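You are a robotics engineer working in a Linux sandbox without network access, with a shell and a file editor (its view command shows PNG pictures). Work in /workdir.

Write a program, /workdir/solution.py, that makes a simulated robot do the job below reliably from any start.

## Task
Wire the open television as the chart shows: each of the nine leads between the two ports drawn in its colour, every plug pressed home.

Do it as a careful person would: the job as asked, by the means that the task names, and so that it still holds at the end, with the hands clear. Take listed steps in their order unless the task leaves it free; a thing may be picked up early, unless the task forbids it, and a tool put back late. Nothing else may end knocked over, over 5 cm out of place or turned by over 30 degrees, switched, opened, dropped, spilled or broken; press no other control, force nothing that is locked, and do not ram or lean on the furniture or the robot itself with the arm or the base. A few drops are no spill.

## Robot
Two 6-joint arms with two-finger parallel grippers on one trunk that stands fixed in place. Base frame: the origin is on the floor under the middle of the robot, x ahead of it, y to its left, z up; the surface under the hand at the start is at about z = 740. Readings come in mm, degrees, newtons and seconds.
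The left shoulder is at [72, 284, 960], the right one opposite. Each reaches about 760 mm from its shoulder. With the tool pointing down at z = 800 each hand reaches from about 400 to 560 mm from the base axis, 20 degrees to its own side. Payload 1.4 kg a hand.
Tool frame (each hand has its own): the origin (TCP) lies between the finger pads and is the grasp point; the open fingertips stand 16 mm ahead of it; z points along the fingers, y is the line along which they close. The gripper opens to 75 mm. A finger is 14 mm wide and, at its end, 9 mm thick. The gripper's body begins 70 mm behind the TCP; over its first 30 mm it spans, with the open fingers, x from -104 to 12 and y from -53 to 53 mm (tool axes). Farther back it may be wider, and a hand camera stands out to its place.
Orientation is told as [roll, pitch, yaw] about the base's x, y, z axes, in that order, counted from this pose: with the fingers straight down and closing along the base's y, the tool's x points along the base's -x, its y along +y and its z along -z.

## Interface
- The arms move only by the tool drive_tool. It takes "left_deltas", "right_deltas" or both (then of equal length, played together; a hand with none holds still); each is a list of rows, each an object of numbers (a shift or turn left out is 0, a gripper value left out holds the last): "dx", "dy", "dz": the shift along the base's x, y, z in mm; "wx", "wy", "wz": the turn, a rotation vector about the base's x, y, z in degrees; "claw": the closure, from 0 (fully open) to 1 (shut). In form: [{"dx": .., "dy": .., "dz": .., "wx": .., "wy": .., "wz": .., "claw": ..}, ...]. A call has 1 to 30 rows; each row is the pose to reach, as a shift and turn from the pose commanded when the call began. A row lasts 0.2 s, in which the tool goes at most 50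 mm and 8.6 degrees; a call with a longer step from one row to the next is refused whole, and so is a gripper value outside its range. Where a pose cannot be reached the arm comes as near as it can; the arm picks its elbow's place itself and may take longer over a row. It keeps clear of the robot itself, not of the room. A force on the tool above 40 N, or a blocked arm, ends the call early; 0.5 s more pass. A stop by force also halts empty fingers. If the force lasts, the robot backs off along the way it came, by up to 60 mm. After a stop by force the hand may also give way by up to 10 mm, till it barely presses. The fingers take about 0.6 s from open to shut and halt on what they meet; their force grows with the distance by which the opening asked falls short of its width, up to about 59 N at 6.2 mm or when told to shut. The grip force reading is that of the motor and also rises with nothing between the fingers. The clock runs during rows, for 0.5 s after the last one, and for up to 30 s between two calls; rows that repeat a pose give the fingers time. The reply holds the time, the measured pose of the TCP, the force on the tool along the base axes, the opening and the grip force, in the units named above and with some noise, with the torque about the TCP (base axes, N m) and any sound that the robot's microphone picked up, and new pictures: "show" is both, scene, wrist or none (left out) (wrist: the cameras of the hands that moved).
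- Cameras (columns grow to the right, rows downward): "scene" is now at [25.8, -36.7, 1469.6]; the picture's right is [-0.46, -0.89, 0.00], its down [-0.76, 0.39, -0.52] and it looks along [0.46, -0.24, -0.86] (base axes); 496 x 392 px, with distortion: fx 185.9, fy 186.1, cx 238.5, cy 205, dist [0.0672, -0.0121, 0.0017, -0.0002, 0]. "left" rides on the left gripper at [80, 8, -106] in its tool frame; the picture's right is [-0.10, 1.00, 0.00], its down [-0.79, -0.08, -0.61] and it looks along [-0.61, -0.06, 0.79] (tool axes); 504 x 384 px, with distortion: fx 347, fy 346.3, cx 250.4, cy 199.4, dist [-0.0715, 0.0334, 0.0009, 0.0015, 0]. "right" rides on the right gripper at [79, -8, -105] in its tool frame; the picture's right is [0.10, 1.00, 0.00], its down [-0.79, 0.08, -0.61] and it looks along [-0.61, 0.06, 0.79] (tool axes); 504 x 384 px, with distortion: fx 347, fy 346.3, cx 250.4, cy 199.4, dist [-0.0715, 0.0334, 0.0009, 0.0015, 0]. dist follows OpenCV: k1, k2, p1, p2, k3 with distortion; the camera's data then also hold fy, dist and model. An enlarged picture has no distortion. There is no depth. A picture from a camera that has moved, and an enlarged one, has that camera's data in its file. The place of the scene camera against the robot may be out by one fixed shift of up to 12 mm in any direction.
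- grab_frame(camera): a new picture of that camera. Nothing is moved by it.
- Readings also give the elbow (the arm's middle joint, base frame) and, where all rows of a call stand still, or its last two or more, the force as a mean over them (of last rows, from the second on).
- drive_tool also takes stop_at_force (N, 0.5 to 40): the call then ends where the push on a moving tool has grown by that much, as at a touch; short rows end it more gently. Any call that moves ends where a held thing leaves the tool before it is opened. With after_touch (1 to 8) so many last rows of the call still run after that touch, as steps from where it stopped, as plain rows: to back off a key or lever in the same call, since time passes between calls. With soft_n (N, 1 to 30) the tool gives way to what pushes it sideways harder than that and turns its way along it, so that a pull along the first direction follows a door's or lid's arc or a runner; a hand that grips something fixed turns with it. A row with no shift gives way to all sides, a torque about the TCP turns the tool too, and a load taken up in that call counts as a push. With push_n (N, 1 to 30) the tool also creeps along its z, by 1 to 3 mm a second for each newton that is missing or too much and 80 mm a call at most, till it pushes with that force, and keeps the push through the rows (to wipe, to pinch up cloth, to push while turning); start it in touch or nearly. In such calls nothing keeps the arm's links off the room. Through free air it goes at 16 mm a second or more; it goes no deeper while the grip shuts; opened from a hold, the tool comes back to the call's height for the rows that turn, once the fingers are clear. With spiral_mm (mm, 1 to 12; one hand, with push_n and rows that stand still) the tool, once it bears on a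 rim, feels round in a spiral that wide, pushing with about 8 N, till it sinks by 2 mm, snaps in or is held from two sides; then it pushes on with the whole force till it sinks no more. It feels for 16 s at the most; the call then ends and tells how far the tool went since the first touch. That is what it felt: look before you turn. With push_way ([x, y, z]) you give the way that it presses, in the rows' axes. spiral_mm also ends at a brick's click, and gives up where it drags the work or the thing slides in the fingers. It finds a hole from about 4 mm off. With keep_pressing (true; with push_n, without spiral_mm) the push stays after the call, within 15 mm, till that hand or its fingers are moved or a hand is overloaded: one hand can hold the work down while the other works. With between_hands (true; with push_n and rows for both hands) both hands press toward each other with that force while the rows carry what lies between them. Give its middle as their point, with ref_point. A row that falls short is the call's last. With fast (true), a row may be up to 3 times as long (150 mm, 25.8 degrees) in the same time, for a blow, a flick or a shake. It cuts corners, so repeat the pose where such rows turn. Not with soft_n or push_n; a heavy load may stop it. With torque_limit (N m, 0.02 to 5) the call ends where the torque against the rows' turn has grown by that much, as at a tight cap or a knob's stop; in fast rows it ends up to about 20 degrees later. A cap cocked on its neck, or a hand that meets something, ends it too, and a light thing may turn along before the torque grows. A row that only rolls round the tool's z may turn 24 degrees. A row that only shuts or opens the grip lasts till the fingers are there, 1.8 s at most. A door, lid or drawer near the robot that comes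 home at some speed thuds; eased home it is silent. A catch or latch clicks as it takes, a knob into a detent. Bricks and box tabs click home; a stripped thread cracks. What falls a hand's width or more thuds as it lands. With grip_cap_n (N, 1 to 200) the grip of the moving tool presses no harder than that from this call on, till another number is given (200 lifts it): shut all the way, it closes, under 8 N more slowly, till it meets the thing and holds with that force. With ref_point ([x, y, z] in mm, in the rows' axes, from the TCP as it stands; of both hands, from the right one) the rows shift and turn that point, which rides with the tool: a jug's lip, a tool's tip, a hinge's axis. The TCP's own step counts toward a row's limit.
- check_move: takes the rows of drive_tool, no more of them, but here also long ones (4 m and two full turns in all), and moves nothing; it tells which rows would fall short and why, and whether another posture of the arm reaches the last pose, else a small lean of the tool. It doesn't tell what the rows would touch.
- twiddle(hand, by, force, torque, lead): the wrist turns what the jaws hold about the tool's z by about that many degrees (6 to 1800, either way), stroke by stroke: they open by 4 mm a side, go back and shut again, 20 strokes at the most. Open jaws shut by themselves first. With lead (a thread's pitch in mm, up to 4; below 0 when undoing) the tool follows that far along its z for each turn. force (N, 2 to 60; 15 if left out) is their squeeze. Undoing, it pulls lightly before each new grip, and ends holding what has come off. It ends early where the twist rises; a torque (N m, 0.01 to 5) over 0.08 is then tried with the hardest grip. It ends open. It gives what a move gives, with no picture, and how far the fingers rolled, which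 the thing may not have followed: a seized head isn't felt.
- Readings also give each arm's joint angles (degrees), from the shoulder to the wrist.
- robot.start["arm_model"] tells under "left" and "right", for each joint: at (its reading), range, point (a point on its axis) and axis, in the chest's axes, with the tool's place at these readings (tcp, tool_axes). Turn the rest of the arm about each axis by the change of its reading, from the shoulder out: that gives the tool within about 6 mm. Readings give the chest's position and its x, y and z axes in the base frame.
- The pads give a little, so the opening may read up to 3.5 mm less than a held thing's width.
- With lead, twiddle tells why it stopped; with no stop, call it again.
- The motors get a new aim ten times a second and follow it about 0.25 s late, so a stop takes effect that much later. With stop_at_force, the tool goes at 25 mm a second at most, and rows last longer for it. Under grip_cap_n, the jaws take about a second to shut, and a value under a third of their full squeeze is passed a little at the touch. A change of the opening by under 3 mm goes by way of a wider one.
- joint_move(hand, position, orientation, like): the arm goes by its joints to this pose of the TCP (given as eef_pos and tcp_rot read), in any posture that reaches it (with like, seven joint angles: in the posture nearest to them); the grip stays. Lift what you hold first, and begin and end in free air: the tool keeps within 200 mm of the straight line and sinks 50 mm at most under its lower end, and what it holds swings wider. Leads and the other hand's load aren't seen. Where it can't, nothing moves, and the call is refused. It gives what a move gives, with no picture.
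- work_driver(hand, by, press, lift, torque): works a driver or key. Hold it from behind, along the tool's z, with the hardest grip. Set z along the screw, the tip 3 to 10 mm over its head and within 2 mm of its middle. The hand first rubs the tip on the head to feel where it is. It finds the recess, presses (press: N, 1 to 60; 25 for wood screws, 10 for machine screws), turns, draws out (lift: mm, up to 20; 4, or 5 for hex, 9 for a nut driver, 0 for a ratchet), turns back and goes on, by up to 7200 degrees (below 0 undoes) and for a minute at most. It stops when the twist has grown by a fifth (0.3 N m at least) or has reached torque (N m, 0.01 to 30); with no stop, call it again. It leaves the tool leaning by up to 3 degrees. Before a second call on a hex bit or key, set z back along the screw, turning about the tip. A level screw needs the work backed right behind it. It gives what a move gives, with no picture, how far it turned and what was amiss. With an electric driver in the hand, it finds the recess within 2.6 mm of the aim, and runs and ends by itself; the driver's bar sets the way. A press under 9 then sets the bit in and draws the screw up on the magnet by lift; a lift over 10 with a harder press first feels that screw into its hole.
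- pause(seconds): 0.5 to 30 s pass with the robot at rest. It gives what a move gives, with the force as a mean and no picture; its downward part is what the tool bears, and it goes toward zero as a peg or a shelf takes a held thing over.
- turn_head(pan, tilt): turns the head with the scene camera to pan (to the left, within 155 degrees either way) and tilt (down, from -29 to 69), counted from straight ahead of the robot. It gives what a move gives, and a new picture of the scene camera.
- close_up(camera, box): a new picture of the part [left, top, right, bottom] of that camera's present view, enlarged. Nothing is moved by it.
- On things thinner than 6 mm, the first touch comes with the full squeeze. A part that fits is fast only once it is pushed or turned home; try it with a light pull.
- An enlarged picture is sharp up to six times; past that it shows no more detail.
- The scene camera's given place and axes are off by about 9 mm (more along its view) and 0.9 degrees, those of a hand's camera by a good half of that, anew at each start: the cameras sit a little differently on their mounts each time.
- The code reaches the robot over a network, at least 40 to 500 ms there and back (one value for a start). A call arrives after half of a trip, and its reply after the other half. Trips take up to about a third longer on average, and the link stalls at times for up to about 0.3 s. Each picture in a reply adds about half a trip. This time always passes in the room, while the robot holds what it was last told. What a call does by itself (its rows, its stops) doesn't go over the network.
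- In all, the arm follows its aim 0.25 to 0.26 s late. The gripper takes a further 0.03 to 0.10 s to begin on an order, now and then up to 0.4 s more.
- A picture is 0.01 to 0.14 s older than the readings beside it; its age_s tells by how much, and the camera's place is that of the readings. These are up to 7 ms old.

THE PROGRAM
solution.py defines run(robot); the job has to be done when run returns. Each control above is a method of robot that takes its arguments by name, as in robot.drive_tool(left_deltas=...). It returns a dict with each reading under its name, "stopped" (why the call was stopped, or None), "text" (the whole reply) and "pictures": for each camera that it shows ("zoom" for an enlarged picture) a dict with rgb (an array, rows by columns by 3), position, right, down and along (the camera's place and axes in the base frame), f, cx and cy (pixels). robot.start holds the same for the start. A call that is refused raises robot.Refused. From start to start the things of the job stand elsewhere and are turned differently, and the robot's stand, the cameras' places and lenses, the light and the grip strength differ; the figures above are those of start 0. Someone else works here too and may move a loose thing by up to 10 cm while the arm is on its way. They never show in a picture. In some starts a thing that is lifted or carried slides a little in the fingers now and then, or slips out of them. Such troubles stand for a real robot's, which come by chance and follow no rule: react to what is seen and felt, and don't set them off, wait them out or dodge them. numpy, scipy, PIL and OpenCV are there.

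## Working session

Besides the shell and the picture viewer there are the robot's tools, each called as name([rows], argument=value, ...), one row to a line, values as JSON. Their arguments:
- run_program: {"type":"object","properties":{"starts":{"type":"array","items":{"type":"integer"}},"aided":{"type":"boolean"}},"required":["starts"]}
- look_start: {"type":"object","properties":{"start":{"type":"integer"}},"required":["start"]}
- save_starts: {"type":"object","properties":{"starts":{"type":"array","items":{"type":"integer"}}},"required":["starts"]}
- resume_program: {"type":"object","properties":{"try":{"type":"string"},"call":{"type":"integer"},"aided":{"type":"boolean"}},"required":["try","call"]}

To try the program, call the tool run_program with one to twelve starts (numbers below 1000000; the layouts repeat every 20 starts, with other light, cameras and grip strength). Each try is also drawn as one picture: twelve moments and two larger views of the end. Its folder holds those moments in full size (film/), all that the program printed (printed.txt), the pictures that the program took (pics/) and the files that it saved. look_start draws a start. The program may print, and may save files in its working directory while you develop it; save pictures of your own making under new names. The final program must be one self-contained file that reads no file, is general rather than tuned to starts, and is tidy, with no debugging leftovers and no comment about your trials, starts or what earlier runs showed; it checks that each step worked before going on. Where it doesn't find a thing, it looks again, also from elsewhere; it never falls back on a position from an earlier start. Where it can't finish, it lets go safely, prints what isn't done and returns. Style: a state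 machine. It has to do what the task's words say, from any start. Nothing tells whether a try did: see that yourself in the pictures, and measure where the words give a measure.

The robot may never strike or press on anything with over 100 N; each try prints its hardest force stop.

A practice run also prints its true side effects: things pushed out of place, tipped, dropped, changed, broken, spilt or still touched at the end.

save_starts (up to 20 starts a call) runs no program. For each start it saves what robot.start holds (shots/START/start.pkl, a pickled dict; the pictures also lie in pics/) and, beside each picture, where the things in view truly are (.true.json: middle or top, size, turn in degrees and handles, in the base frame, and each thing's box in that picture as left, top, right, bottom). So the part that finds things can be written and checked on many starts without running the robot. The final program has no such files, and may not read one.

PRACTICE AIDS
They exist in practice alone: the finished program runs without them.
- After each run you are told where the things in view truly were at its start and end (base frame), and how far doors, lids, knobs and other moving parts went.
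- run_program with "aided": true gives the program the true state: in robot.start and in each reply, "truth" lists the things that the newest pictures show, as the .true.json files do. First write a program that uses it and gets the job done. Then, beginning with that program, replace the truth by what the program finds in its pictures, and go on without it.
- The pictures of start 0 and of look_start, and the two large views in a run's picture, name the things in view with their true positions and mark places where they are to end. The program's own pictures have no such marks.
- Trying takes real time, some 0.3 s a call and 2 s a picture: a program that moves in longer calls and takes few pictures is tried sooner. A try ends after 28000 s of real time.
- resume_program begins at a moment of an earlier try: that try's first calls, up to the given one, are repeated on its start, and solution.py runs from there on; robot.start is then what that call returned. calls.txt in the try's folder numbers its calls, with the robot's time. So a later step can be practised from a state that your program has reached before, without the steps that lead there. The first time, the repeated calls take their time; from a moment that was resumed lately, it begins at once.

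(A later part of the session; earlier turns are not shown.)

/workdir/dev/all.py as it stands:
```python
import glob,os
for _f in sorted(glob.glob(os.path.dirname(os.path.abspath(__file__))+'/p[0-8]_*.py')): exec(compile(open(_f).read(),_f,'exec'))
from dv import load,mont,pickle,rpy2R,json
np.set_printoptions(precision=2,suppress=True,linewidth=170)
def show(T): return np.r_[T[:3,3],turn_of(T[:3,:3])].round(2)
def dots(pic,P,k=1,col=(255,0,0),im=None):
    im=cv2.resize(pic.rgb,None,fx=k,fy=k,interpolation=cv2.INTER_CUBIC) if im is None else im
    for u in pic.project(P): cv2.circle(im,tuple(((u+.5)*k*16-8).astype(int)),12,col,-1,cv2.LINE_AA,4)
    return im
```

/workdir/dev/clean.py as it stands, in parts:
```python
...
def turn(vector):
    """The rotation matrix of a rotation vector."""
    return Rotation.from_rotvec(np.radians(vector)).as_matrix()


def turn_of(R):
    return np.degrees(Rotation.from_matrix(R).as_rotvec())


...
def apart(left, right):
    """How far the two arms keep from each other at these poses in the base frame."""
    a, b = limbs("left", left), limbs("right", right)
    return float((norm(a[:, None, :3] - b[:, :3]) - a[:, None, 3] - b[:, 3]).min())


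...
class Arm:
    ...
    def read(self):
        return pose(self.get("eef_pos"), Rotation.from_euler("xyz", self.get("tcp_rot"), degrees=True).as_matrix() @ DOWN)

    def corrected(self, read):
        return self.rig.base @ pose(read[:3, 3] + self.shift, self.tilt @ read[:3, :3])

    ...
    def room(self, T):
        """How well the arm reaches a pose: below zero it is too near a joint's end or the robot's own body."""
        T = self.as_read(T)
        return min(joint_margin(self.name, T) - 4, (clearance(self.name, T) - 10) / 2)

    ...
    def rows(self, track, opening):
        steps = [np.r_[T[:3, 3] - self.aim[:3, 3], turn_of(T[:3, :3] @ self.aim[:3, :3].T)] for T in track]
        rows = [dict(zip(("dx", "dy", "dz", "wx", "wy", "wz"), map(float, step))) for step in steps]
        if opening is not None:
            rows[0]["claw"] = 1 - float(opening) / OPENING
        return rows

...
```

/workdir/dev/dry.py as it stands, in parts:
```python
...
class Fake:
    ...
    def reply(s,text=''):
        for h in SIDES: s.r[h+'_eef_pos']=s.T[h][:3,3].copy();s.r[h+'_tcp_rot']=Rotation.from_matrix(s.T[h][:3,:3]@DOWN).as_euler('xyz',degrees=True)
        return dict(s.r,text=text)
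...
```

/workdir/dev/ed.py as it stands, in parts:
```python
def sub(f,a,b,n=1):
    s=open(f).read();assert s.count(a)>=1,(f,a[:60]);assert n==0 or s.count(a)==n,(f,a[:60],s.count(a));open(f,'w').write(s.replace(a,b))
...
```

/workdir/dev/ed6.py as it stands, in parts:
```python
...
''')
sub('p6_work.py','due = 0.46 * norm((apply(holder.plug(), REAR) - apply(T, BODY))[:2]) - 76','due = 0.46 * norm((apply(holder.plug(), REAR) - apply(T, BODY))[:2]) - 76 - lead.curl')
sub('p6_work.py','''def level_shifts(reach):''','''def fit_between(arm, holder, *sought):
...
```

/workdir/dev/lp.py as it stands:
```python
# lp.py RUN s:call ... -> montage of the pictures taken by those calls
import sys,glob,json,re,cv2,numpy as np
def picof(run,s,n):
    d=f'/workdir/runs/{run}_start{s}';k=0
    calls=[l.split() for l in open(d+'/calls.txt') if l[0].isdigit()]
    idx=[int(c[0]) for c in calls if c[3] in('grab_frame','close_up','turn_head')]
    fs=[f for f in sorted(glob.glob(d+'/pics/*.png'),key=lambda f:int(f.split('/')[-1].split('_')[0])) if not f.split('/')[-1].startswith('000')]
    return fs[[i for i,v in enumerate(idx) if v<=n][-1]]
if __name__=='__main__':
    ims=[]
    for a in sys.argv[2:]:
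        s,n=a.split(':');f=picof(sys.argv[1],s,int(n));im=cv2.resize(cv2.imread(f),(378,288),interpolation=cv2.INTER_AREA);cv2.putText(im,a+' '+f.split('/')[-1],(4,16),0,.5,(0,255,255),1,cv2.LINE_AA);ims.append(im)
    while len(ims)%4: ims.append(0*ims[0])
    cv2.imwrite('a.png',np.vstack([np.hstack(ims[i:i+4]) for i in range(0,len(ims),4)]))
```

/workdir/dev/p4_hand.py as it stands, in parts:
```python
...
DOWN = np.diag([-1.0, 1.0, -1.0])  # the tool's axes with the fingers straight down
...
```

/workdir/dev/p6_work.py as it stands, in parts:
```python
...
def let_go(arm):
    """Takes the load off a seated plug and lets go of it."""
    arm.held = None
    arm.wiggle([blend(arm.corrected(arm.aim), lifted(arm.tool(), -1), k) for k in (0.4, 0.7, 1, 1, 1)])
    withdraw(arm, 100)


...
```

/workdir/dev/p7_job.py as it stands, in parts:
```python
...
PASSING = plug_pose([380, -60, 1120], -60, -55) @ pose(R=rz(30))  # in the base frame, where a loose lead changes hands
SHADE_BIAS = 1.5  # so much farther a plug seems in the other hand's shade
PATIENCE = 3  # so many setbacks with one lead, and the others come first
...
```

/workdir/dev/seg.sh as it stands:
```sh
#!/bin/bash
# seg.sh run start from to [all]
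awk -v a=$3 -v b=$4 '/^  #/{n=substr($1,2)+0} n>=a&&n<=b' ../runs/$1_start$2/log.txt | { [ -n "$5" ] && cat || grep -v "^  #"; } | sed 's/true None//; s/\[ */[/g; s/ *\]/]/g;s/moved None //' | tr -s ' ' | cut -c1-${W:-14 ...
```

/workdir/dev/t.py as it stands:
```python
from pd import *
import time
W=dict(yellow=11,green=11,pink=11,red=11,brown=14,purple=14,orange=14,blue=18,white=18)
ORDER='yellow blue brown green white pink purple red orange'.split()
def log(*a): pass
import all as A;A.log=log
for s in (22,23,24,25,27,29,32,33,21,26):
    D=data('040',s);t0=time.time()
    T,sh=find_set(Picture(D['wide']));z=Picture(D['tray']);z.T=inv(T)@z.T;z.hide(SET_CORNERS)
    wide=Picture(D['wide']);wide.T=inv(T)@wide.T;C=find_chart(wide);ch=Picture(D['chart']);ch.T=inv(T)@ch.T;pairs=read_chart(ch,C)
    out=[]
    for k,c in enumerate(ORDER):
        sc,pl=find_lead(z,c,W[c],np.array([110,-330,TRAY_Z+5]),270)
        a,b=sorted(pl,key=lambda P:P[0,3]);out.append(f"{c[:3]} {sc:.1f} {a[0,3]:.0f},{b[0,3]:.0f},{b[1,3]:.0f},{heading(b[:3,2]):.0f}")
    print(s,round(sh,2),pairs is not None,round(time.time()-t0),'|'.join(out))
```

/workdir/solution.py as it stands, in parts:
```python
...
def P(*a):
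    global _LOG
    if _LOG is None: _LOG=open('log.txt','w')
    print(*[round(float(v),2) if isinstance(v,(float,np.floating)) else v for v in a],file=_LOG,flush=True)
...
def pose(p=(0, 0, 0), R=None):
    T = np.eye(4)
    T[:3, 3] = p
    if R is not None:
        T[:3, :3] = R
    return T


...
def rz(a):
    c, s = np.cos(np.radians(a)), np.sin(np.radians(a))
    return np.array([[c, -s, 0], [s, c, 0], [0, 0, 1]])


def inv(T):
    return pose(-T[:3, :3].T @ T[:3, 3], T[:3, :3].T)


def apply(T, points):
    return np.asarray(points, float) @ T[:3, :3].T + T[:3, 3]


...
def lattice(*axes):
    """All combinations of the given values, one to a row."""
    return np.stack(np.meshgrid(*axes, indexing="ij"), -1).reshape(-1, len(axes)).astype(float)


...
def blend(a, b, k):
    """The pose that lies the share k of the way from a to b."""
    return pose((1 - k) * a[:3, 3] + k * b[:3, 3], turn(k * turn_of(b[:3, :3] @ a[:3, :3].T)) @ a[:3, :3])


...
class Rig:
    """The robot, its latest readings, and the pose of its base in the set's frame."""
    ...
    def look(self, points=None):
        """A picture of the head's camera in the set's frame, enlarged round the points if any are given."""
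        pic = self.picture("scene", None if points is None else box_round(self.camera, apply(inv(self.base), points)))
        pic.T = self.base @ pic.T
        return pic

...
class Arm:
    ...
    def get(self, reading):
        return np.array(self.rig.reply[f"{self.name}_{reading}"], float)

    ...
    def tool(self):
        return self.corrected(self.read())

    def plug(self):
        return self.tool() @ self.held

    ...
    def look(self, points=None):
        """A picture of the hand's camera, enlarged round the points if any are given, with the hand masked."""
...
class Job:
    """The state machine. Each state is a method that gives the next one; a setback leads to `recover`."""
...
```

```bash
cd /workdir/dev; W=150 ./seg.sh 052 73 812 838 all | grep -v "^ *$" | head -50; python lp.py 052 73:815 73:819 73:821 73:824 73:826 73:828 73:830 73:834; diff <(sed -n '/def carry(self)/,/return self.insert/p' ../runs/052_start73/solution.py) <(sed -n '/def carry(self)/,/return self.insert/p' p7_job.py)
```

```text
 #814 r t=1707 n=12 [87.6 -153.7 214.9 9.1 10.4 -80.6] F [0.1 -0.4 -0.3] w 9.7 
 #815 r t=1710 n=11 [89. -154.1 214.7 9.1 10.1 -80.6] F [1.5 -0.2 0.3] w 9.7 
 #816 r t=1714 n=20 [75.6 -241.6 78.1 21.7 21.1 -88.8] F [-0.1 0.7 1.] w 9.7 
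 truth standing []
STATE take orange 1714.5
angle 12
 #817 l t=1720 n=25 [96.6 51. 146.6 -19. -18.8 -87.9] F [-0.4 0.5 -0.4] w 49.5 
sight left 20 [-0.1 -0. -3.3 0. 1.1 0.1] 0.78
 #819 l t=1723 n=8 [66.9 -39.6 68.1 -19.2 -19.2 -88.7] F [0.8 -0.8 1.1] w 49.5 
sight left 0 [2.6 -0.8 2.1 0.6 -0.2 -0.] 0.77
 #821 l t=1726 n=11 [66.9 -40.2 60.7 -19.1 -19.1 -88.5] F [-0.8 0.4 0.6] w 35.6 
 #822 l t=1729 n=11 [66. -39.8 56. -18.9 -18.9 -88.6] F [-0.3 -0.5 -1.1] w 35.6 
 close 823 [71.2 -72.2 -17.7] tilt 17.02 hd -74.65 moved [-3.2 5.2 0.4 -3.9 -4.9 -12.8] sh 0.94 
 wrong -1.45
 #824 l t=1736 n=12 [64.8 -50.8 28.1 -19.1 -24.9 -75.1] F [-1.1 1.3 0.4] w 35.6 
 #825 l t=1739 n=11 [65.8 -51.2 29.4 -19. -25.1 -74.9] F [0.3 -1.4 0.5] w 35.6 
 close 826 [70.6 -69.5 -17.7] tilt 13.35 hd -75.07 moved [2.7 0. -0.8 0.3 3.7 1.4] sh 0.63 
 #827 l t=1744 n=11 [68. -56.1 18.8 -16.7 -22. -76.6] F [0.5 0.5 0.3] w 35.6 
 close 828 [71.5 -71.4 -17.7] tilt 14.31 hd -73.58 moved [-2. 0.5 0.5 -0.4 -0.9 -1.5] sh 0.75 
 #829 l t=1748 n=12 [68.4 -61.3 10.6 -16.9 -22.5 -75.3] F [-0.8 0.9 0.] w 35.6 
 close 830 [71.5 -72.8 -17.7] tilt 18.01 hd -76.32 moved [-1.3 -0.4 0.3 0.7 -3.7 0.] sh 0.95 
 #831 l t=1751 n=1 [68. -61.6 10.7 -16.9 -22.5 -75.4] F [-0.1 0.9 -0.1] w 12.7 
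STATE carry orange 1751.1
 #833 l t=1753 n=3 [66.3 -59.1 31.9 -16.9 -21.4 -75.4] F [2.1 -2.4 -7.9] w 12.7 
 #833 r t=1753 n=3 [72.8 -241.8 90.5 21.5 21.5 -89.1] F [0.5 0.8 -0.4] w 9.7 
 held 834 a 8.01 grip [-0.4 0.2 13.] moved [0.3 0. 0.2] sh 0.9 tilt 17.29 
bearing [-70. 20. 0.] 4.0
bearing [-85. 40. 0.] 2.65
bearing [-85. 30. 0.] 2.99
bearing [-70. 30. 0.] 3.2
bearing [-70. 20. 0.] 4.0
 #835 l t=1758 n=20 [99.7 -40.5 60. 0.1 -8.2 -0.6] F [0.2 -1.4 0.7] w 12.7 heard: pop
 #835 r t=1758 n=20 [165.5 -210. 64.4 11.3 15.9 -70.3] F [-0.2 -1.1 -0.8] w 9.7 heard: pop
STATE insert orange 1758.2
 #837 l t=1761 n=11 [101.6 -36.7 47.9 0.5 -7.9 -0.4] F [-1.2 0.4 0.4] w 12.7 
sight left 20 [-1. -2.8 1.6 0.7 -0.3 -0.4] 0.76
2c2
<         """Both hands carry the lead to its first port."""
---
>         """Both hands draw back from under the wired leads, and carry this one over them to its first port."""
3a4
>         self.trails = self.trails or {arm: [arm.aim] for arm in (left, right)}
5c6,7
<         self.rig.move({arm: [lifted(arm.tool(), height)] for arm, height in ((left, 35), (right, 15))}, 15)
---
>         for way in ([0, 0, 15], [-20, -60, 10]):
>             self.go({arm: [arm.eased(pose(way) @ arm.tool())] for arm in (left, right)}, 15)
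7,9c9
<         if room_at(left, left.held, lead.sockets[0]) < -2:
<             raise Setback("its plug sits badly in the hand")
<         self.rig.move(ways_to(left, right, lead.sockets[0]), 20)
---
>         self.go(ways_to(left, right, lead.free), 20)
```

View /workdir/dev/a.png

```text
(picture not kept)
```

```bash
cd /workdir/dev; cat p4_hand.py | head -60; grep -n "def limbs" -A22 p1_geom.py; grep -n "def lowest" -B12 -A8 p*.py | head -60
```

```text
# ---------------------------------------------------------------- the hand and the arm's reach

DOWN = np.diag([-1.0, 1.0, -1.0])  # the tool's axes with the fingers straight down
SIDES = {"left": 1, "right": -1}
OPENING = 75.0
FINGERTIP = 16.0
FINGER = np.array([  # the corners of a finger as it shows, in the tool frame, y counted from its inner face
    (6.75, 0, 13.2), (6.75, 2.25, 13.2), (7.2, 6.7, -13.7), (7.9, 21.4, -50.6), (-7.3, 0, 13.2), (-44.3, 0, -38.1),
    (-7.3, 2.25, 13.2), (6.4, 23, -60), (6.4, 0, -60), (-60, 0, -60), (-60, 10, -60), (7.2, 0, -13.7),
])
PALM = lattice([-104, 14], [-62, 62], [-100, -60])
HAND_BALLS = np.array([(0, 0, 8, 8), (81, 8, -117, 24), (-3, 48, -42, 20), (-3, -48, -42, 20), (-71, 0, -54, 62)], float)
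PLATE_MIDDLE, PLATE_HALF = np.array([50, 0, 830]), np.array([110, 432, 20])
JOINT_LOW = np.array([-148, -88, 13.8, -88, 2, -118.0])
JOINT_HIGH = np.array([173, 118, 175, 88, 178, 118.0])


def finger(side, opening):
    return (FINGER + [0, opening / 2, 0]) * [1, side, 1]


def finger_edges(opening):
    edges = Edges()
    for side in (-1, 1):
        tip, outer, knee, shoulder, back, rear = finger(side, opening)[:6]
        edges.line(outer, knee, (0, side, 0), BLACK, 3, 1.5)
        edges.line(knee, knee + 0.75 * (shoulder - knee), (0, side, 0), BLACK, 4, 3)
        edges.line(tip, outer, (1, 0, 1), BLACK, 0.55)
        edges.line(back, back + 0.6 * (rear - back), (0, -side, 0), BLACK, 5, 2)
    return edges.done()


def find_mount(pic, tool, opening):
    """The hand camera's pose in the tool frame, from where the open fingers show in its picture."""
    edges = finger_edges(opening)
    shifts = lattice(span(16, 1), span(10, 1), span(17, 1))
    best = shifts[score_shifts(pic, tool, edges, shifts @ tool[:3, :3].T, 1.5).argmax()]
    T, share = fit_edges([pic], edges, tool @ pose(best), leeway((4, 4, 4), (0.4, 0.4, 0.4)), (3, 2, 2), edges[:, :3].mean(0))
    return inv(T) @ pic.T, share


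def joints_for(hand, T):
    """The six joint angles that give the tool this pose in the base frame, or None."""
    s, R = SIDES[hand], T[:3, :3]
    wrist = T[:3, 3] - 166.3 * R[:, 2] - 44 * R[:, 0] - [60, 300 * s, 960]
    yaw = heading(wrist)
    z = rz(-yaw) @ R[:, 2]
    pitch, lean = np.degrees(np.arctan2(-z[0], -z[2])), np.degrees(np.arcsin(np.clip(z[1], -1, 1)))
    roll = heading((rx(-lean) @ ry(-pitch) @ rz(-yaw) @ R @ DOWN)[:, 0])
    joint = rz(-yaw) @ wrist + ry(pitch) @ [0, 0, 74] - [20, 0, 0]
    upper, fore = 264, np.hypot(245, 60)
    cosine = (joint @ joint - upper ** 2 - fore ** 2) / (2 * upper * fore)
    if abs(cosine) > 1:
        return None
    bend = np.arccos(cosine)
    shoulder = np.degrees(np.arctan2(joint[0], joint[2]) - np.arctan2(fore * np.sin(bend), upper + fore * cosine))
    elbow = np.degrees(bend + np.arctan2(60, 245))
    return np.array([-s * yaw, shoulder, elbow, pitch - shoulder - elbow + 180, 90 + s * lean, s * roll])
p4_hand.py-74-    wrist = [20, 0, 0] + ry(q[1]) @ ([0, 0, 264] + ry(q[2]) @ [-60, 0, 245]) - pitch @ [0, 0, 74]
p4_hand.py-75-    return pose(yaw @ wrist + [60, 300 * s, 960] + 166.3 * R[:, 2] + 44 * R[:, 0], R)
p4_hand.py-76-
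p4_hand.py-77-
p4_hand.py-78-def clearance(hand, T):
p4_hand.py-79-    """How far the hand keeps from the robot's own base plate and from the foot of its arm."""
p4_hand.py-80-    centres = apply(T, HAND_BALLS[:, :3] * [1, SIDES[hand], 1])
p4_hand.py-81-    plate = norm(np.maximum(abs(centres - PLATE_MIDDLE) - PLATE_HALF, 0))
p4_hand.py-82-    foot = np.hypot(np.maximum(norm(abs(centres[:, :2] - [60, 0]) - [0, 300]) - 58, 0), np.maximum(centres[:, 2] - 1000, 0))
p4_hand.py-83-    return float((np.minimum(plate, foot) - HAND_BALLS[:, 3]).min())
p4_hand.py-84-
p4_hand.py-85-
p4_hand.py:86:def lowest(T):
p4_hand.py-87-    """The height of the lowest part of the hand at this pose, apart from the fingers."""
p4_hand.py-88-    return min(apply(T, PALM)[:, 2].min(), apply(T, HAND_BALLS[1, :3])[2] - HAND_BALLS[1, 3])
p4_hand.py-89-
p4_hand.py-90-
p4_hand.py-91-def limbs(hand, T):
p4_hand.py-92-    """Balls (place and radius) that cover the hand and the arm at this pose in the base frame, all but the fingertips."""
p4_hand.py-93-    s, q = SIDES[hand], joints_for(hand, T)
p4_hand.py-94-    balls = [np.c_[apply(T, HAND_BALLS[1:, :3] * [1, s, 1]), HAND_BALLS[1:, 3]]]
```

```bash
cd /workdir/dev; python - <<'E'
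from ed import *
sub('p7_job.py','for way in ([0, 0, 15], [-20, -60, 10]):','for way in ([0, 0, 15], DRAW_BACK):')
sub('p7_job.py','SHADE_BIAS = 1.5','DRAW_BACK = [-20, -110, 10]  # takes the left camera out from under the cables that lean over it\nSHADE_BIAS = 1.5')
sub('p6_work.py','for k in (0.4, 0.7, 1, 1, 1)]','for k in (0.25, 0.5, 0.75, 1, 1, 1, 1)]')
E
cat mk.sh; cat e37.py; cat e40.py; cat mkcfg.py; cat dry.py | head -80
```

```text
#!/bin/bash
cd /workdir/dev; cat p[0-8]_*.py "$@" > ../solution.py; python -c "import ast;ast.parse(open('../solution.py').read())"

_call2=Rig.call
def call2(self,control,**k):
    if self.reply['clock']>3200: print('time cap');raise KeyboardInterrupt
    return _call2(self,control,**k)
Rig.call=call2
def run(robot):
    try: Job(robot).run()
    except KeyboardInterrupt: pass
CFG= {65258537: ('brown', 2), 63386579: ('brown', 2), 61141974: ('pink', 2), 66300118: ('red', 2), 60031440: ('white', 2), 62513176: ('green', 2), 67726082: ('blue', 2), 62545873: ('brown', 1), 66035023: ('brown', 1), 63371821: ('pink', 1), 61249308: ('red', 1), 60933757: ('yellow', 1)}
VARIANT=[2];TRAY_PULL=0.0
def ONLY(seed):
    c,VARIANT[0]=CFG.get(seed,('red',2));return [c]
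_plug_in=plug_in;_FORCED=[]
def plug_in(arm,lead,socket):
    if not _FORCED:
        _FORCED.append(1);hover(arm,lead,socket,best_lean(arm,socket));arm.rig.call('pause',seconds=30);raise Setback('forced')
    _plug_in(arm,lead,socket)
def _stop(self): raise KeyboardInterrupt
Job.hand_over=_stop
_call2=Rig.call
def call2(self,control,**k):
    if self.reply['clock']>300: print('time cap');raise KeyboardInterrupt
    return _call2(self,control,**k)
Rig.call=call2
def run(robot):
    try: Job(robot).run()
    except KeyboardInterrupt: pass
import pickle,sys
def seed(s): return int(pickle.load(open(f'/workdir/shots/{s}/start.pkl','rb'))['pictures']['scene']['rgb'].astype(int).sum())
print('CFG=',{seed(a.split(':')[0]):(a.split(':')[1],int(a.split(':')[2])) for a in sys.argv[1:]})
# dry run of a built solution on a perfect kinematic stand-in: catches program errors and reach problems
import sys,pickle,os,traceback,inspect,tempfile,numpy as np
src=sys.argv[1];start=sys.argv[2];POP=len(sys.argv)>3
G={};exec(compile(open(src).read(),src,'exec'),G);globals().update({k:v for k,v in G.items() if not k.startswith('__')})
os.chdir(tempfile.mkdtemp())
class Fake:
    class Refused(Exception): pass
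    def __init__(s):
        s.start=pickle.load(open(f'/workdir/shots/{start}/start.pkl','rb'));s.r=dict(s.start);s.r['text']='';s.r['stopped']=None
        s.T={h:pose(s.r[h+'_eef_pos'],Rotation.from_euler('xyz',s.r[h+'_tcp_rot'],degrees=True).as_matrix()@DOWN) for h in SIDES}
        s.M={h:inv(s.T[h])@Picture(s.r['pictures'][h]).T for h in SIDES};s.worst={}
    def reply(s,text=''):
        for h in SIDES: s.r[h+'_eef_pos']=s.T[h][:3,3].copy();s.r[h+'_tcp_rot']=Rotation.from_matrix(s.T[h][:3,:3]@DOWN).as_euler('xyz',degrees=True)
        return dict(s.r,text=text)
    def drive_tool(s,left_deltas=None,right_deltas=None,**k):
        names=[f.function for f in inspect.stack(0)];text='';st=next(n for n in names[::-1] if hasattr(Job,n) and n not in('run','__init__'))
        assert not(left_deltas and right_deltas) or len(left_deltas)==len(right_deltas)
        for h,rows in(('left',left_deltas),('right',right_deltas)):
            if not rows: continue
            assert len(rows)<=30;T0=s.T[h]
            for r in rows:
                T=pose(T0[:3,3]+[r['dx'],r['dy'],r['dz']],turn([r['wx'],r['wy'],r['wz']])@T0[:3,:3]);d=inv(s.T[h])@T
                assert norm(d[:3,3])<=50 and norm(turn_of(d[:3,:3]))<=8.6,(st,show(d))
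                s.T[h]=T;w=s.worst.setdefault(st,[99,99,999])
                w[0]=min(w[0],round(joint_margin(h,T)));w[1]=min(w[1],round(clearance(h,T)));w[2]=min(w[2],round(apart(s.T['left'],s.T['right'])))
                if 'claw' in r:
                    o=75*(1-r['claw']);assert 0<=r['claw']<=1
                    if o<1 and JOB.lead: o=7.6 if 'untwist' in names else JOB.lead.width-(1.4 if h=='left' else 4.2)
                    s.r[h+'_grip_width']=o
            s.r['clock']+=0.2*len(rows)+.7
        if 'press' in names and len(left_deltas)>=4: text='heard: snap'
        return s.reply(text)
    def pic(s,camera):
        d=dict(s.start['pictures'][camera])
        if camera!='scene': T=s.T[camera]@s.M[camera];d.update(position=T[:3,3],right=T[:3,0],down=T[:3,1],along=T[:3,2])
        return d
    def grab_frame(s,camera): return dict(text='',pictures={camera:s.pic(camera)})
    def close_up(s,camera,box): assert box[0]>=0 and box[1]>=0;return dict(text='',pictures={'zoom':s.pic(camera)})
    def pause(s,seconds): s.r['clock']+=seconds;return s.reply()
    def turn_head(s,pan,tilt): return s.reply()
PAIRS=dict(pink=(14,17),blue=(13,16),purple=(12,15),white=(10,9),orange=(8,11),brown=(3,7),red=(2,6),yellow=(1,5),green=(0,4))
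S=find_set(Picture(pickle.load(open(f'/workdir/shots/{start}/start.pkl','rb'))['pictures']['scene']))
G['find_set']=lambda pic:(S[0],.8);G['read_chart']=lambda *a:PAIRS;G['find_chart']=lambda pic:pose([400,0,100])
G['locate_set']=lambda pic,T,*a:(np.eye(4),.8);G['cable_offset']=lambda *a:0;G['drag']=lambda *a:DR.append(a[2]);DR=[]
_n=[0];_fp=fit_plug
def fp(pics,lead,guesses,*a,**k):
    _n[0]+=1
    if _n[0]<3: _fp(pics,lead,guesses,*a,**k)
    if len(guesses)==108:
        TW.append(TW.pop(0));return guesses[len(guesses)//2-6+6]@pose(R=rz(0)) if 0 else (guesses[48+6]@nudge(np.r_[0,0,0,0,0,TW[-1]],BODY),.8)
    return guesses[len(guesses)//2],.8
TW=[80,0,-70,0,0];G['fit_plug']=fp;G['fit_edges']=lambda pics,e,T,*a,**k:(np.eye(4),.9)
order='yellow blue brown green white pink purple red orange'.split()
def fl(pic,bench,lead):
    if lead.colour=='white': return 0.3,[]
    y=-150-27*order.index(lead.colour);x=sum(DR);return 2,[(1,plug_pose([240+x,y,-39.5],0,-90)),(1,plug_pose([-10+x,y,-39.5],180,-90))]
G['find_lead']=fl;G['map_bench']=lambda *a:None;_out=set()
def si(pic,lead,socket):
    if POP and len(lead.seated)==2 and lead not in _out and sys._getframe(1).f_code.co_name!='<genexpr>': _out.add(lead);return 0
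    return 1
G['stands_in']=si;G['dbg_map']=lambda *a:None
f=Fake();JOB=Job(f);JOB.run();print(round(f.r['clock']),{l.colour:l.setbacks for l in JOB.leads if l.setbacks},f.worst)
if os.path.exists('log.txt'): os.system("grep -E 'SETBACK|twist' log.txt | grep -v ' out ' | cut -c1-100 | head -12")
```

```bash
cd /workdir/dev; cat > e42.py <<'E'
TRAY_PULL=0.0
def ONLY(seed): return ['yellow','orange']
_close_in=close_in
def close_in(arm,lead,plug,hold,stages,fit,play=22):
    if lead.colour=='orange' and arm.name=='left' and len(stages)>1:
        d=min(range(-15,16),key=lambda d:abs(apply(plug@inv(hold@pose(R=rz(d))),[80,8,-106])[0]-47));P('  provoke',d);hold=hold@pose(R=rz(d))
    return _close_in(arm,lead,plug,hold,stages,fit,play)
_go=Job.go
def snap(job,tag):
    job.rig.look(lattice([-20,110],[-20,110],[0,110]));P('  snap',tag,_N[0],'cam',apply(job.left.tool(),[80,8,-106]),'F',job.left.get('force'),dict(job.rig.sounds))
def go(self,ways,pace):
    o=self.lead.colour=='orange'
    if o and pace==15 and len(self.trails[self.left])==1: snap(self,'grip')
    if o and pace==15 and len(self.trails[self.left])==2:
        _go(self,{a:[blend(a.tool(),w[0],0.55)] for a,w in ways.items()},pace);snap(self,'half')
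    _go(self,ways,pace)
    if o: snap(self,'go')
    if o and pace==20: raise KeyboardInterrupt
Job.go=go
_call2=Rig.call
def call2(self,control,**k):
    if self.reply['clock']>400: print('time cap');raise KeyboardInterrupt
    return _call2(self,control,**k)
Rig.call=call2
def run(robot):
    try: Job(robot).run()
    except KeyboardInterrupt: pass
E
./mk.sh; cp ../solution.py t.py; (python dry.py t.py 402 > d1.txt 2>&1 &  python dry.py t.py 409 > d2.txt 2>&1; wait); cat d1.txt d2.txt; ./mk.sh e42.py
```

```text
t.py:25: RuntimeWarning: invalid value encountered in arccos
  if tag=='held': W=tool@T;P('  held',_N[0],'a',angle_of(T),'grip',apply(T,GRIP_POINT),'moved',show(inv(guess)@T)[:3],'sh',share,'tilt',np.degrees(np.arccos(-W[2,2])),'true',t and t[2])
All leads are wired.
1417 {} {'survey': [7, 99, 293], 'draw_tray': [7, 99, 419], 'pick': [7, 99, 419], 'stand': [8, 99, 440], 'take': [8, 99, 48], 'carry': [8, 47, -31], 'insert': [9, 39, 55], 'hand_over': [10, 43, -1], 'carry_on': [7, 81, -1], 'choose': [8, 87, 293], 'return_tray': [7, 99, 419]}
t.py:25: RuntimeWarning: invalid value encountered in arccos
  if tag=='held': W=tool@T;P('  held',_N[0],'a',angle_of(T),'grip',apply(T,GRIP_POINT),'moved',show(inv(guess)@T)[:3],'sh',share,'tilt',np.degrees(np.arccos(-W[2,2])),'true',t and t[2])
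All leads are wired.
1410 {} {'survey': [7, 99, 223], 'draw_tray': [7, 99, 359], 'pick': [7, 98, 359], 'stand': [7, 77, 387], 'take': [8, 51, 34], 'carry': [10, 23, -52], 'insert': [10, 19, 53], 'hand_over': [11, 20, -24], 'carry_on': [7, 28, -23], 'choose': [8, 64, 253], 'return_tray': [7, 99, 359]}
```

```bash
cd /workdir/dev; cat old11/p[0-8]_*.py > t0.py; (python dry.py t0.py 402 > d1.txt 2>&1 &  python dry.py t0.py 409 > d2.txt 2>&1; wait); tail -qn1 d1.txt d2.txt; grep -n "def apart" -A8 p4_hand.py; sed -n 91,100p p4_hand.py; grep -h "would meet" ../runs/063_start*/log.txt | cut -c1-260 | head
```

```text
1390 {} {'survey': [7, 99, 293], 'draw_tray': [7, 99, 419], 'pick': [7, 99, 419], 'stand': [8, 99, 440], 'take': [8, 99, 48], 'carry': [8, 47, 8], 'insert': [9, 39, 55], 'hand_over': [10, 43, -1], 'carry_on': [7, 81, -1], 'choose': [8, 87, 293], 'return_tray': [7, 99, 419]}
1385 {} {'survey': [7, 99, 223], 'draw_tray': [7, 99, 359], 'pick': [7, 98, 359], 'stand': [7, 77, 387], 'take': [8, 51, 34], 'carry': [9, 23, -24], 'insert': [10, 19, 53], 'hand_over': [11, 20, -24], 'carry_on': [7, 28, -23], 'choose': [8, 64, 253], 'return_tray': [7, 99, 359]}
104:def apart(left, right):
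105-    """How far the two arms keep from each other at these poses in the base frame."""
106-    a, b = limbs("left", left), limbs("right", right)
107-    return float((norm(a[:, None, :3] - b[:, :3]) - a[:, None, 3] - b[:, 3]).min())
def limbs(hand, T):
    """Balls (place and radius) that cover the hand and the arm at this pose in the base frame, all but the fingertips."""
    s, q = SIDES[hand], joints_for(hand, T)
    balls = [np.c_[apply(T, HAND_BALLS[1:, :3] * [1, s, 1]), HAND_BALLS[1:, 3]]]
    if q is not None:
        frame = pose([60, 300 * s, 960], rz(-s * q[0]))
        elbow = [20, 0, 0] + ry(q[1]) @ [0, 0, 264]
        joint = elbow + ry(q[1] + q[2]) @ [-60, 0, 245]
        chain = [*apply(frame, [[20, 0, 0], elbow, joint]), apply(T, [-44, 0, -166]), apply(T, [-44, 0, -100])]
        balls += [np.c_[np.linspace(a, b, int(norm(b - a) / 45) + 2), np.full(int(norm(b - a) / 45) + 2, 48)] for a, b in zip(chain, chain[1:])]
```

```bash
cd /workdir/dev; python - <<'E'
s=open('dry.py').read()
s=s.replace("s.T[h]=T;w=s.worst","s.T[h]=T\n                if st=='carry' and h=='right':\n                    k=rows.index(r);TL=pose(TL0[:3,3]+[left_deltas[k][c] for c in('dx','dy','dz')],turn([left_deltas[k][c] for c in('wx','wy','wz')])@TL0[:3,:3]);AP.append(round(apart(TL,T)))\n                w=s.worst")
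s=s.replace("        for h,rows in(('left',left_deltas)","        TL0=s.T['left'];AP=[]\n        for h,rows in(('left',left_deltas)")
s=s.replace("        if 'press' in names","        if AP: print(JOB.lead.colour,AP,round(JOB.left.room(JOB.left.corrected(s.T['left']))),round(JOB.right.room(JOB.right.corrected(s.T['right']))),s.T['right'][:3,3].round(),turn_of(s.T['right'][:3,:3]@DOWN).round())\n        if 'press' in names")
open('dry2.py','w').write(s)
E
(python dry2.py t.py 402 > d1.txt 2>&1 &  python dry2.py t.py 409 > d2.txt 2>&1; wait); grep -E "^(pink|brown|white|orange|green)" d1.txt d2.txt | cut -c1-230
```

```text
d1.txt:pink [88, 88] 52 26 [ 401. -260.  877.] [ 22.  24. -83.]
d1.txt:pink [86, 84, 83, 82, 81, 82, 82, 84, 85, 88] 14 11 [ 390. -371.  887.] [ 22.  24. -83.]
d1.txt:pink [79, 67, 59, 55, 57, 52, 48, 45, 45, 45, 47, 51, 55, 61, 62, 62, 62, 62, 62, 61, 61, 60, 59, 59, 60, 60, 62, 64, 66, 64] 41 13 [452.  44. 852.] [ 12.  17. -69.]
d1.txt:pink [64, 64, 65, 72, 81, 65, 65] 54 11 [444.  88. 847.] [ 11.  18. -65.]
d1.txt:brown [76, 76] 37 26 [ 401. -260.  877.] [ 22.  24. -83.]
d1.txt:brown [76, 76, 77, 78, 79, 81, 83, 85] 22 11 [ 390. -371.  887.] [ 22.  24. -83.]
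d1.txt:brown [78, 66, 58, 55, 56, 54, 52, 52, 52, 54, 57, 61, 66, 72, 70, 68, 66, 65, 64, 64, 65, 66, 68, 69, 69, 69, 67, 65, 63, 60] 23 7 [362.  71. 847.] [ 12.  18. -66.]
d1.txt:brown [56, 58, 58, 58, 56] 18 6 [357.  90. 847.] [ 11.  18. -65.]
d1.txt:white [88, 88] 55 30 [ 398. -216.  883.] [ 22.  24. -83.]
d1.txt:white [87, 87, 87, 86, 86, 87, 87, 88] 42 16 [ 387. -327.  894.] [ 22.  24. -83.]
d1.txt:white [79, 70, 68, 74, 64, 57, 52, 52, 54, 60, 61, 62, 63, 64, 64, 64, 63, 62, 60, 58, 55, 54, 55, 57, 61, 64, 60, 60, 64, 72] 52 8 [490. -12. 848.] [ 11.  18. -65.]
d1.txt:orange [88, 88] 52 26 [ 401. -260.  877.] [ 22.  24. -83.]
d1.txt:orange [86, 84, 83, 82, 81, 82, 82, 84, 85, 88] 14 11 [ 390. -371.  887.] [ 22.  24. -83.]
d1.txt:orange [79, 67, 59, 55, 57, 54, 52, 53, 56, 60, 63, 65, 67, 68, 68, 68, 67, 67, 66, 64, 63, 63, 66, 72] 28 10 [ 488. -223.  849.] [ 11.  18. -65.]
d1.txt:green [72, 72] 32 26 [ 401. -260.  877.] [ 22.  24. -83.]
d1.txt:green [71, 70, 70, 71, 72, 73, 75, 77, 80] 5 11 [ 390. -371.  887.] [ 22.  24. -83.]
d1.txt:green [79, 71, 67, 69, 75, 72, 69, 68, 68, 68, 58, 52, 49, 51, 57, 57, 57, 57, 57, 57, 57, 57, 57, 57, 57] 31 29 [ 381. -195.  849.] [ 11.  18. -65.]
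d2.txt:pink [88, 88] 23 33 [ 295. -255.  879.] [ 24.  24. -86.]
d2.txt:pink [87, 86, 85, 85, 85, 85, 86, 87, 88] 15 18 [ 277. -365.  888.] [ 24.  24. -86.]
d2.txt:pink [82, 73, 68, 68, 74, 64, 56, 50, 46, 44, 44, 47, 52, 60, 66, 70, 74, 76, 78, 78, 78, 77, 75, 72, 69, 69, 69, 69, 68, 68] 43 15 [396.  17. 851.] [ 14.  22. -67.]
d2.txt:pink [68, 68, 69, 66, 71, 66, 66, 66] 45 6 [399.  89. 853.] [ 12.  17. -68.]
d2.txt:brown [39, 39] 23 34 [ 292. -209.  879.] [ 24.  24. -86.]
d2.txt:brown [37, 35, 35, 34, 35, 36, 37, 39, 41] 14 23 [ 275. -320.  888.] [ 24.  24. -86.]
d2.txt:brown [45, 48, 44, 47, 56, 51, 46, 43, 41, 41, 42, 45, 49, 55, 57, 59, 60, 61, 62, 63, 63, 65, 66, 70, 72, 74, 76, 76, 76, 74] 16 11 [284.  64. 854.] [ 11.  20. -56.]
d2.txt:brown [68, 62, 69, 76, 75, 62] 6 10 [279. 100. 853.] [ 10.  18. -53.]
d2.txt:white [84, 84] 23 34 [ 294. -211.  886.] [ 24.  24. -86.]
d2.txt:white [83, 83, 82, 82, 82, 83, 83, 84] 16 21 [ 276. -321.  895.] [ 24.  24. -86.]
d2.txt:white [77, 67, 64, 69, 59, 51, 47, 46, 50, 58, 62, 66, 68, 70, 70, 70, 69, 67, 67, 66, 65, 63, 61, 58, 55, 56, 56, 66, 73] 36 17 [399. -12. 853.] [ 12.  17. -68.]
d2.txt:orange [76, 76] 23 33 [ 295. -255.  879.] [ 24.  24. -86.]
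d2.txt:orange [73, 71, 70, 69, 69, 70, 71, 73, 76] 15 18 [ 277. -365.  888.] [ 24.  24. -86.]
d2.txt:orange [76, 66, 61, 61, 67, 65, 64, 64, 64, 66, 57, 52, 50, 52, 57, 59, 60, 60, 60, 59, 58, 56, 58, 62, 58, 70] 28 29 [ 384. -223.  852.] [ 12.  17. -68.]
d2.txt:green [69, 69] 23 33 [ 295. -255.  879.] [ 24.  24. -86.]
d2.txt:green [67, 66, 65, 65, 66, 67, 68, 70, 73] 15 18 [ 277. -365.  888.] [ 24.  24. -86.]
d2.txt:green [73, 65, 59, 58, 64, 61, 60, 59, 60, 62, 59, 58, 58, 60, 64, 64, 63, 62, 60, 58, 60, 60, 67, 58] 17 30 [ 279. -189.  852.] [ 12.  17. -68.]
```

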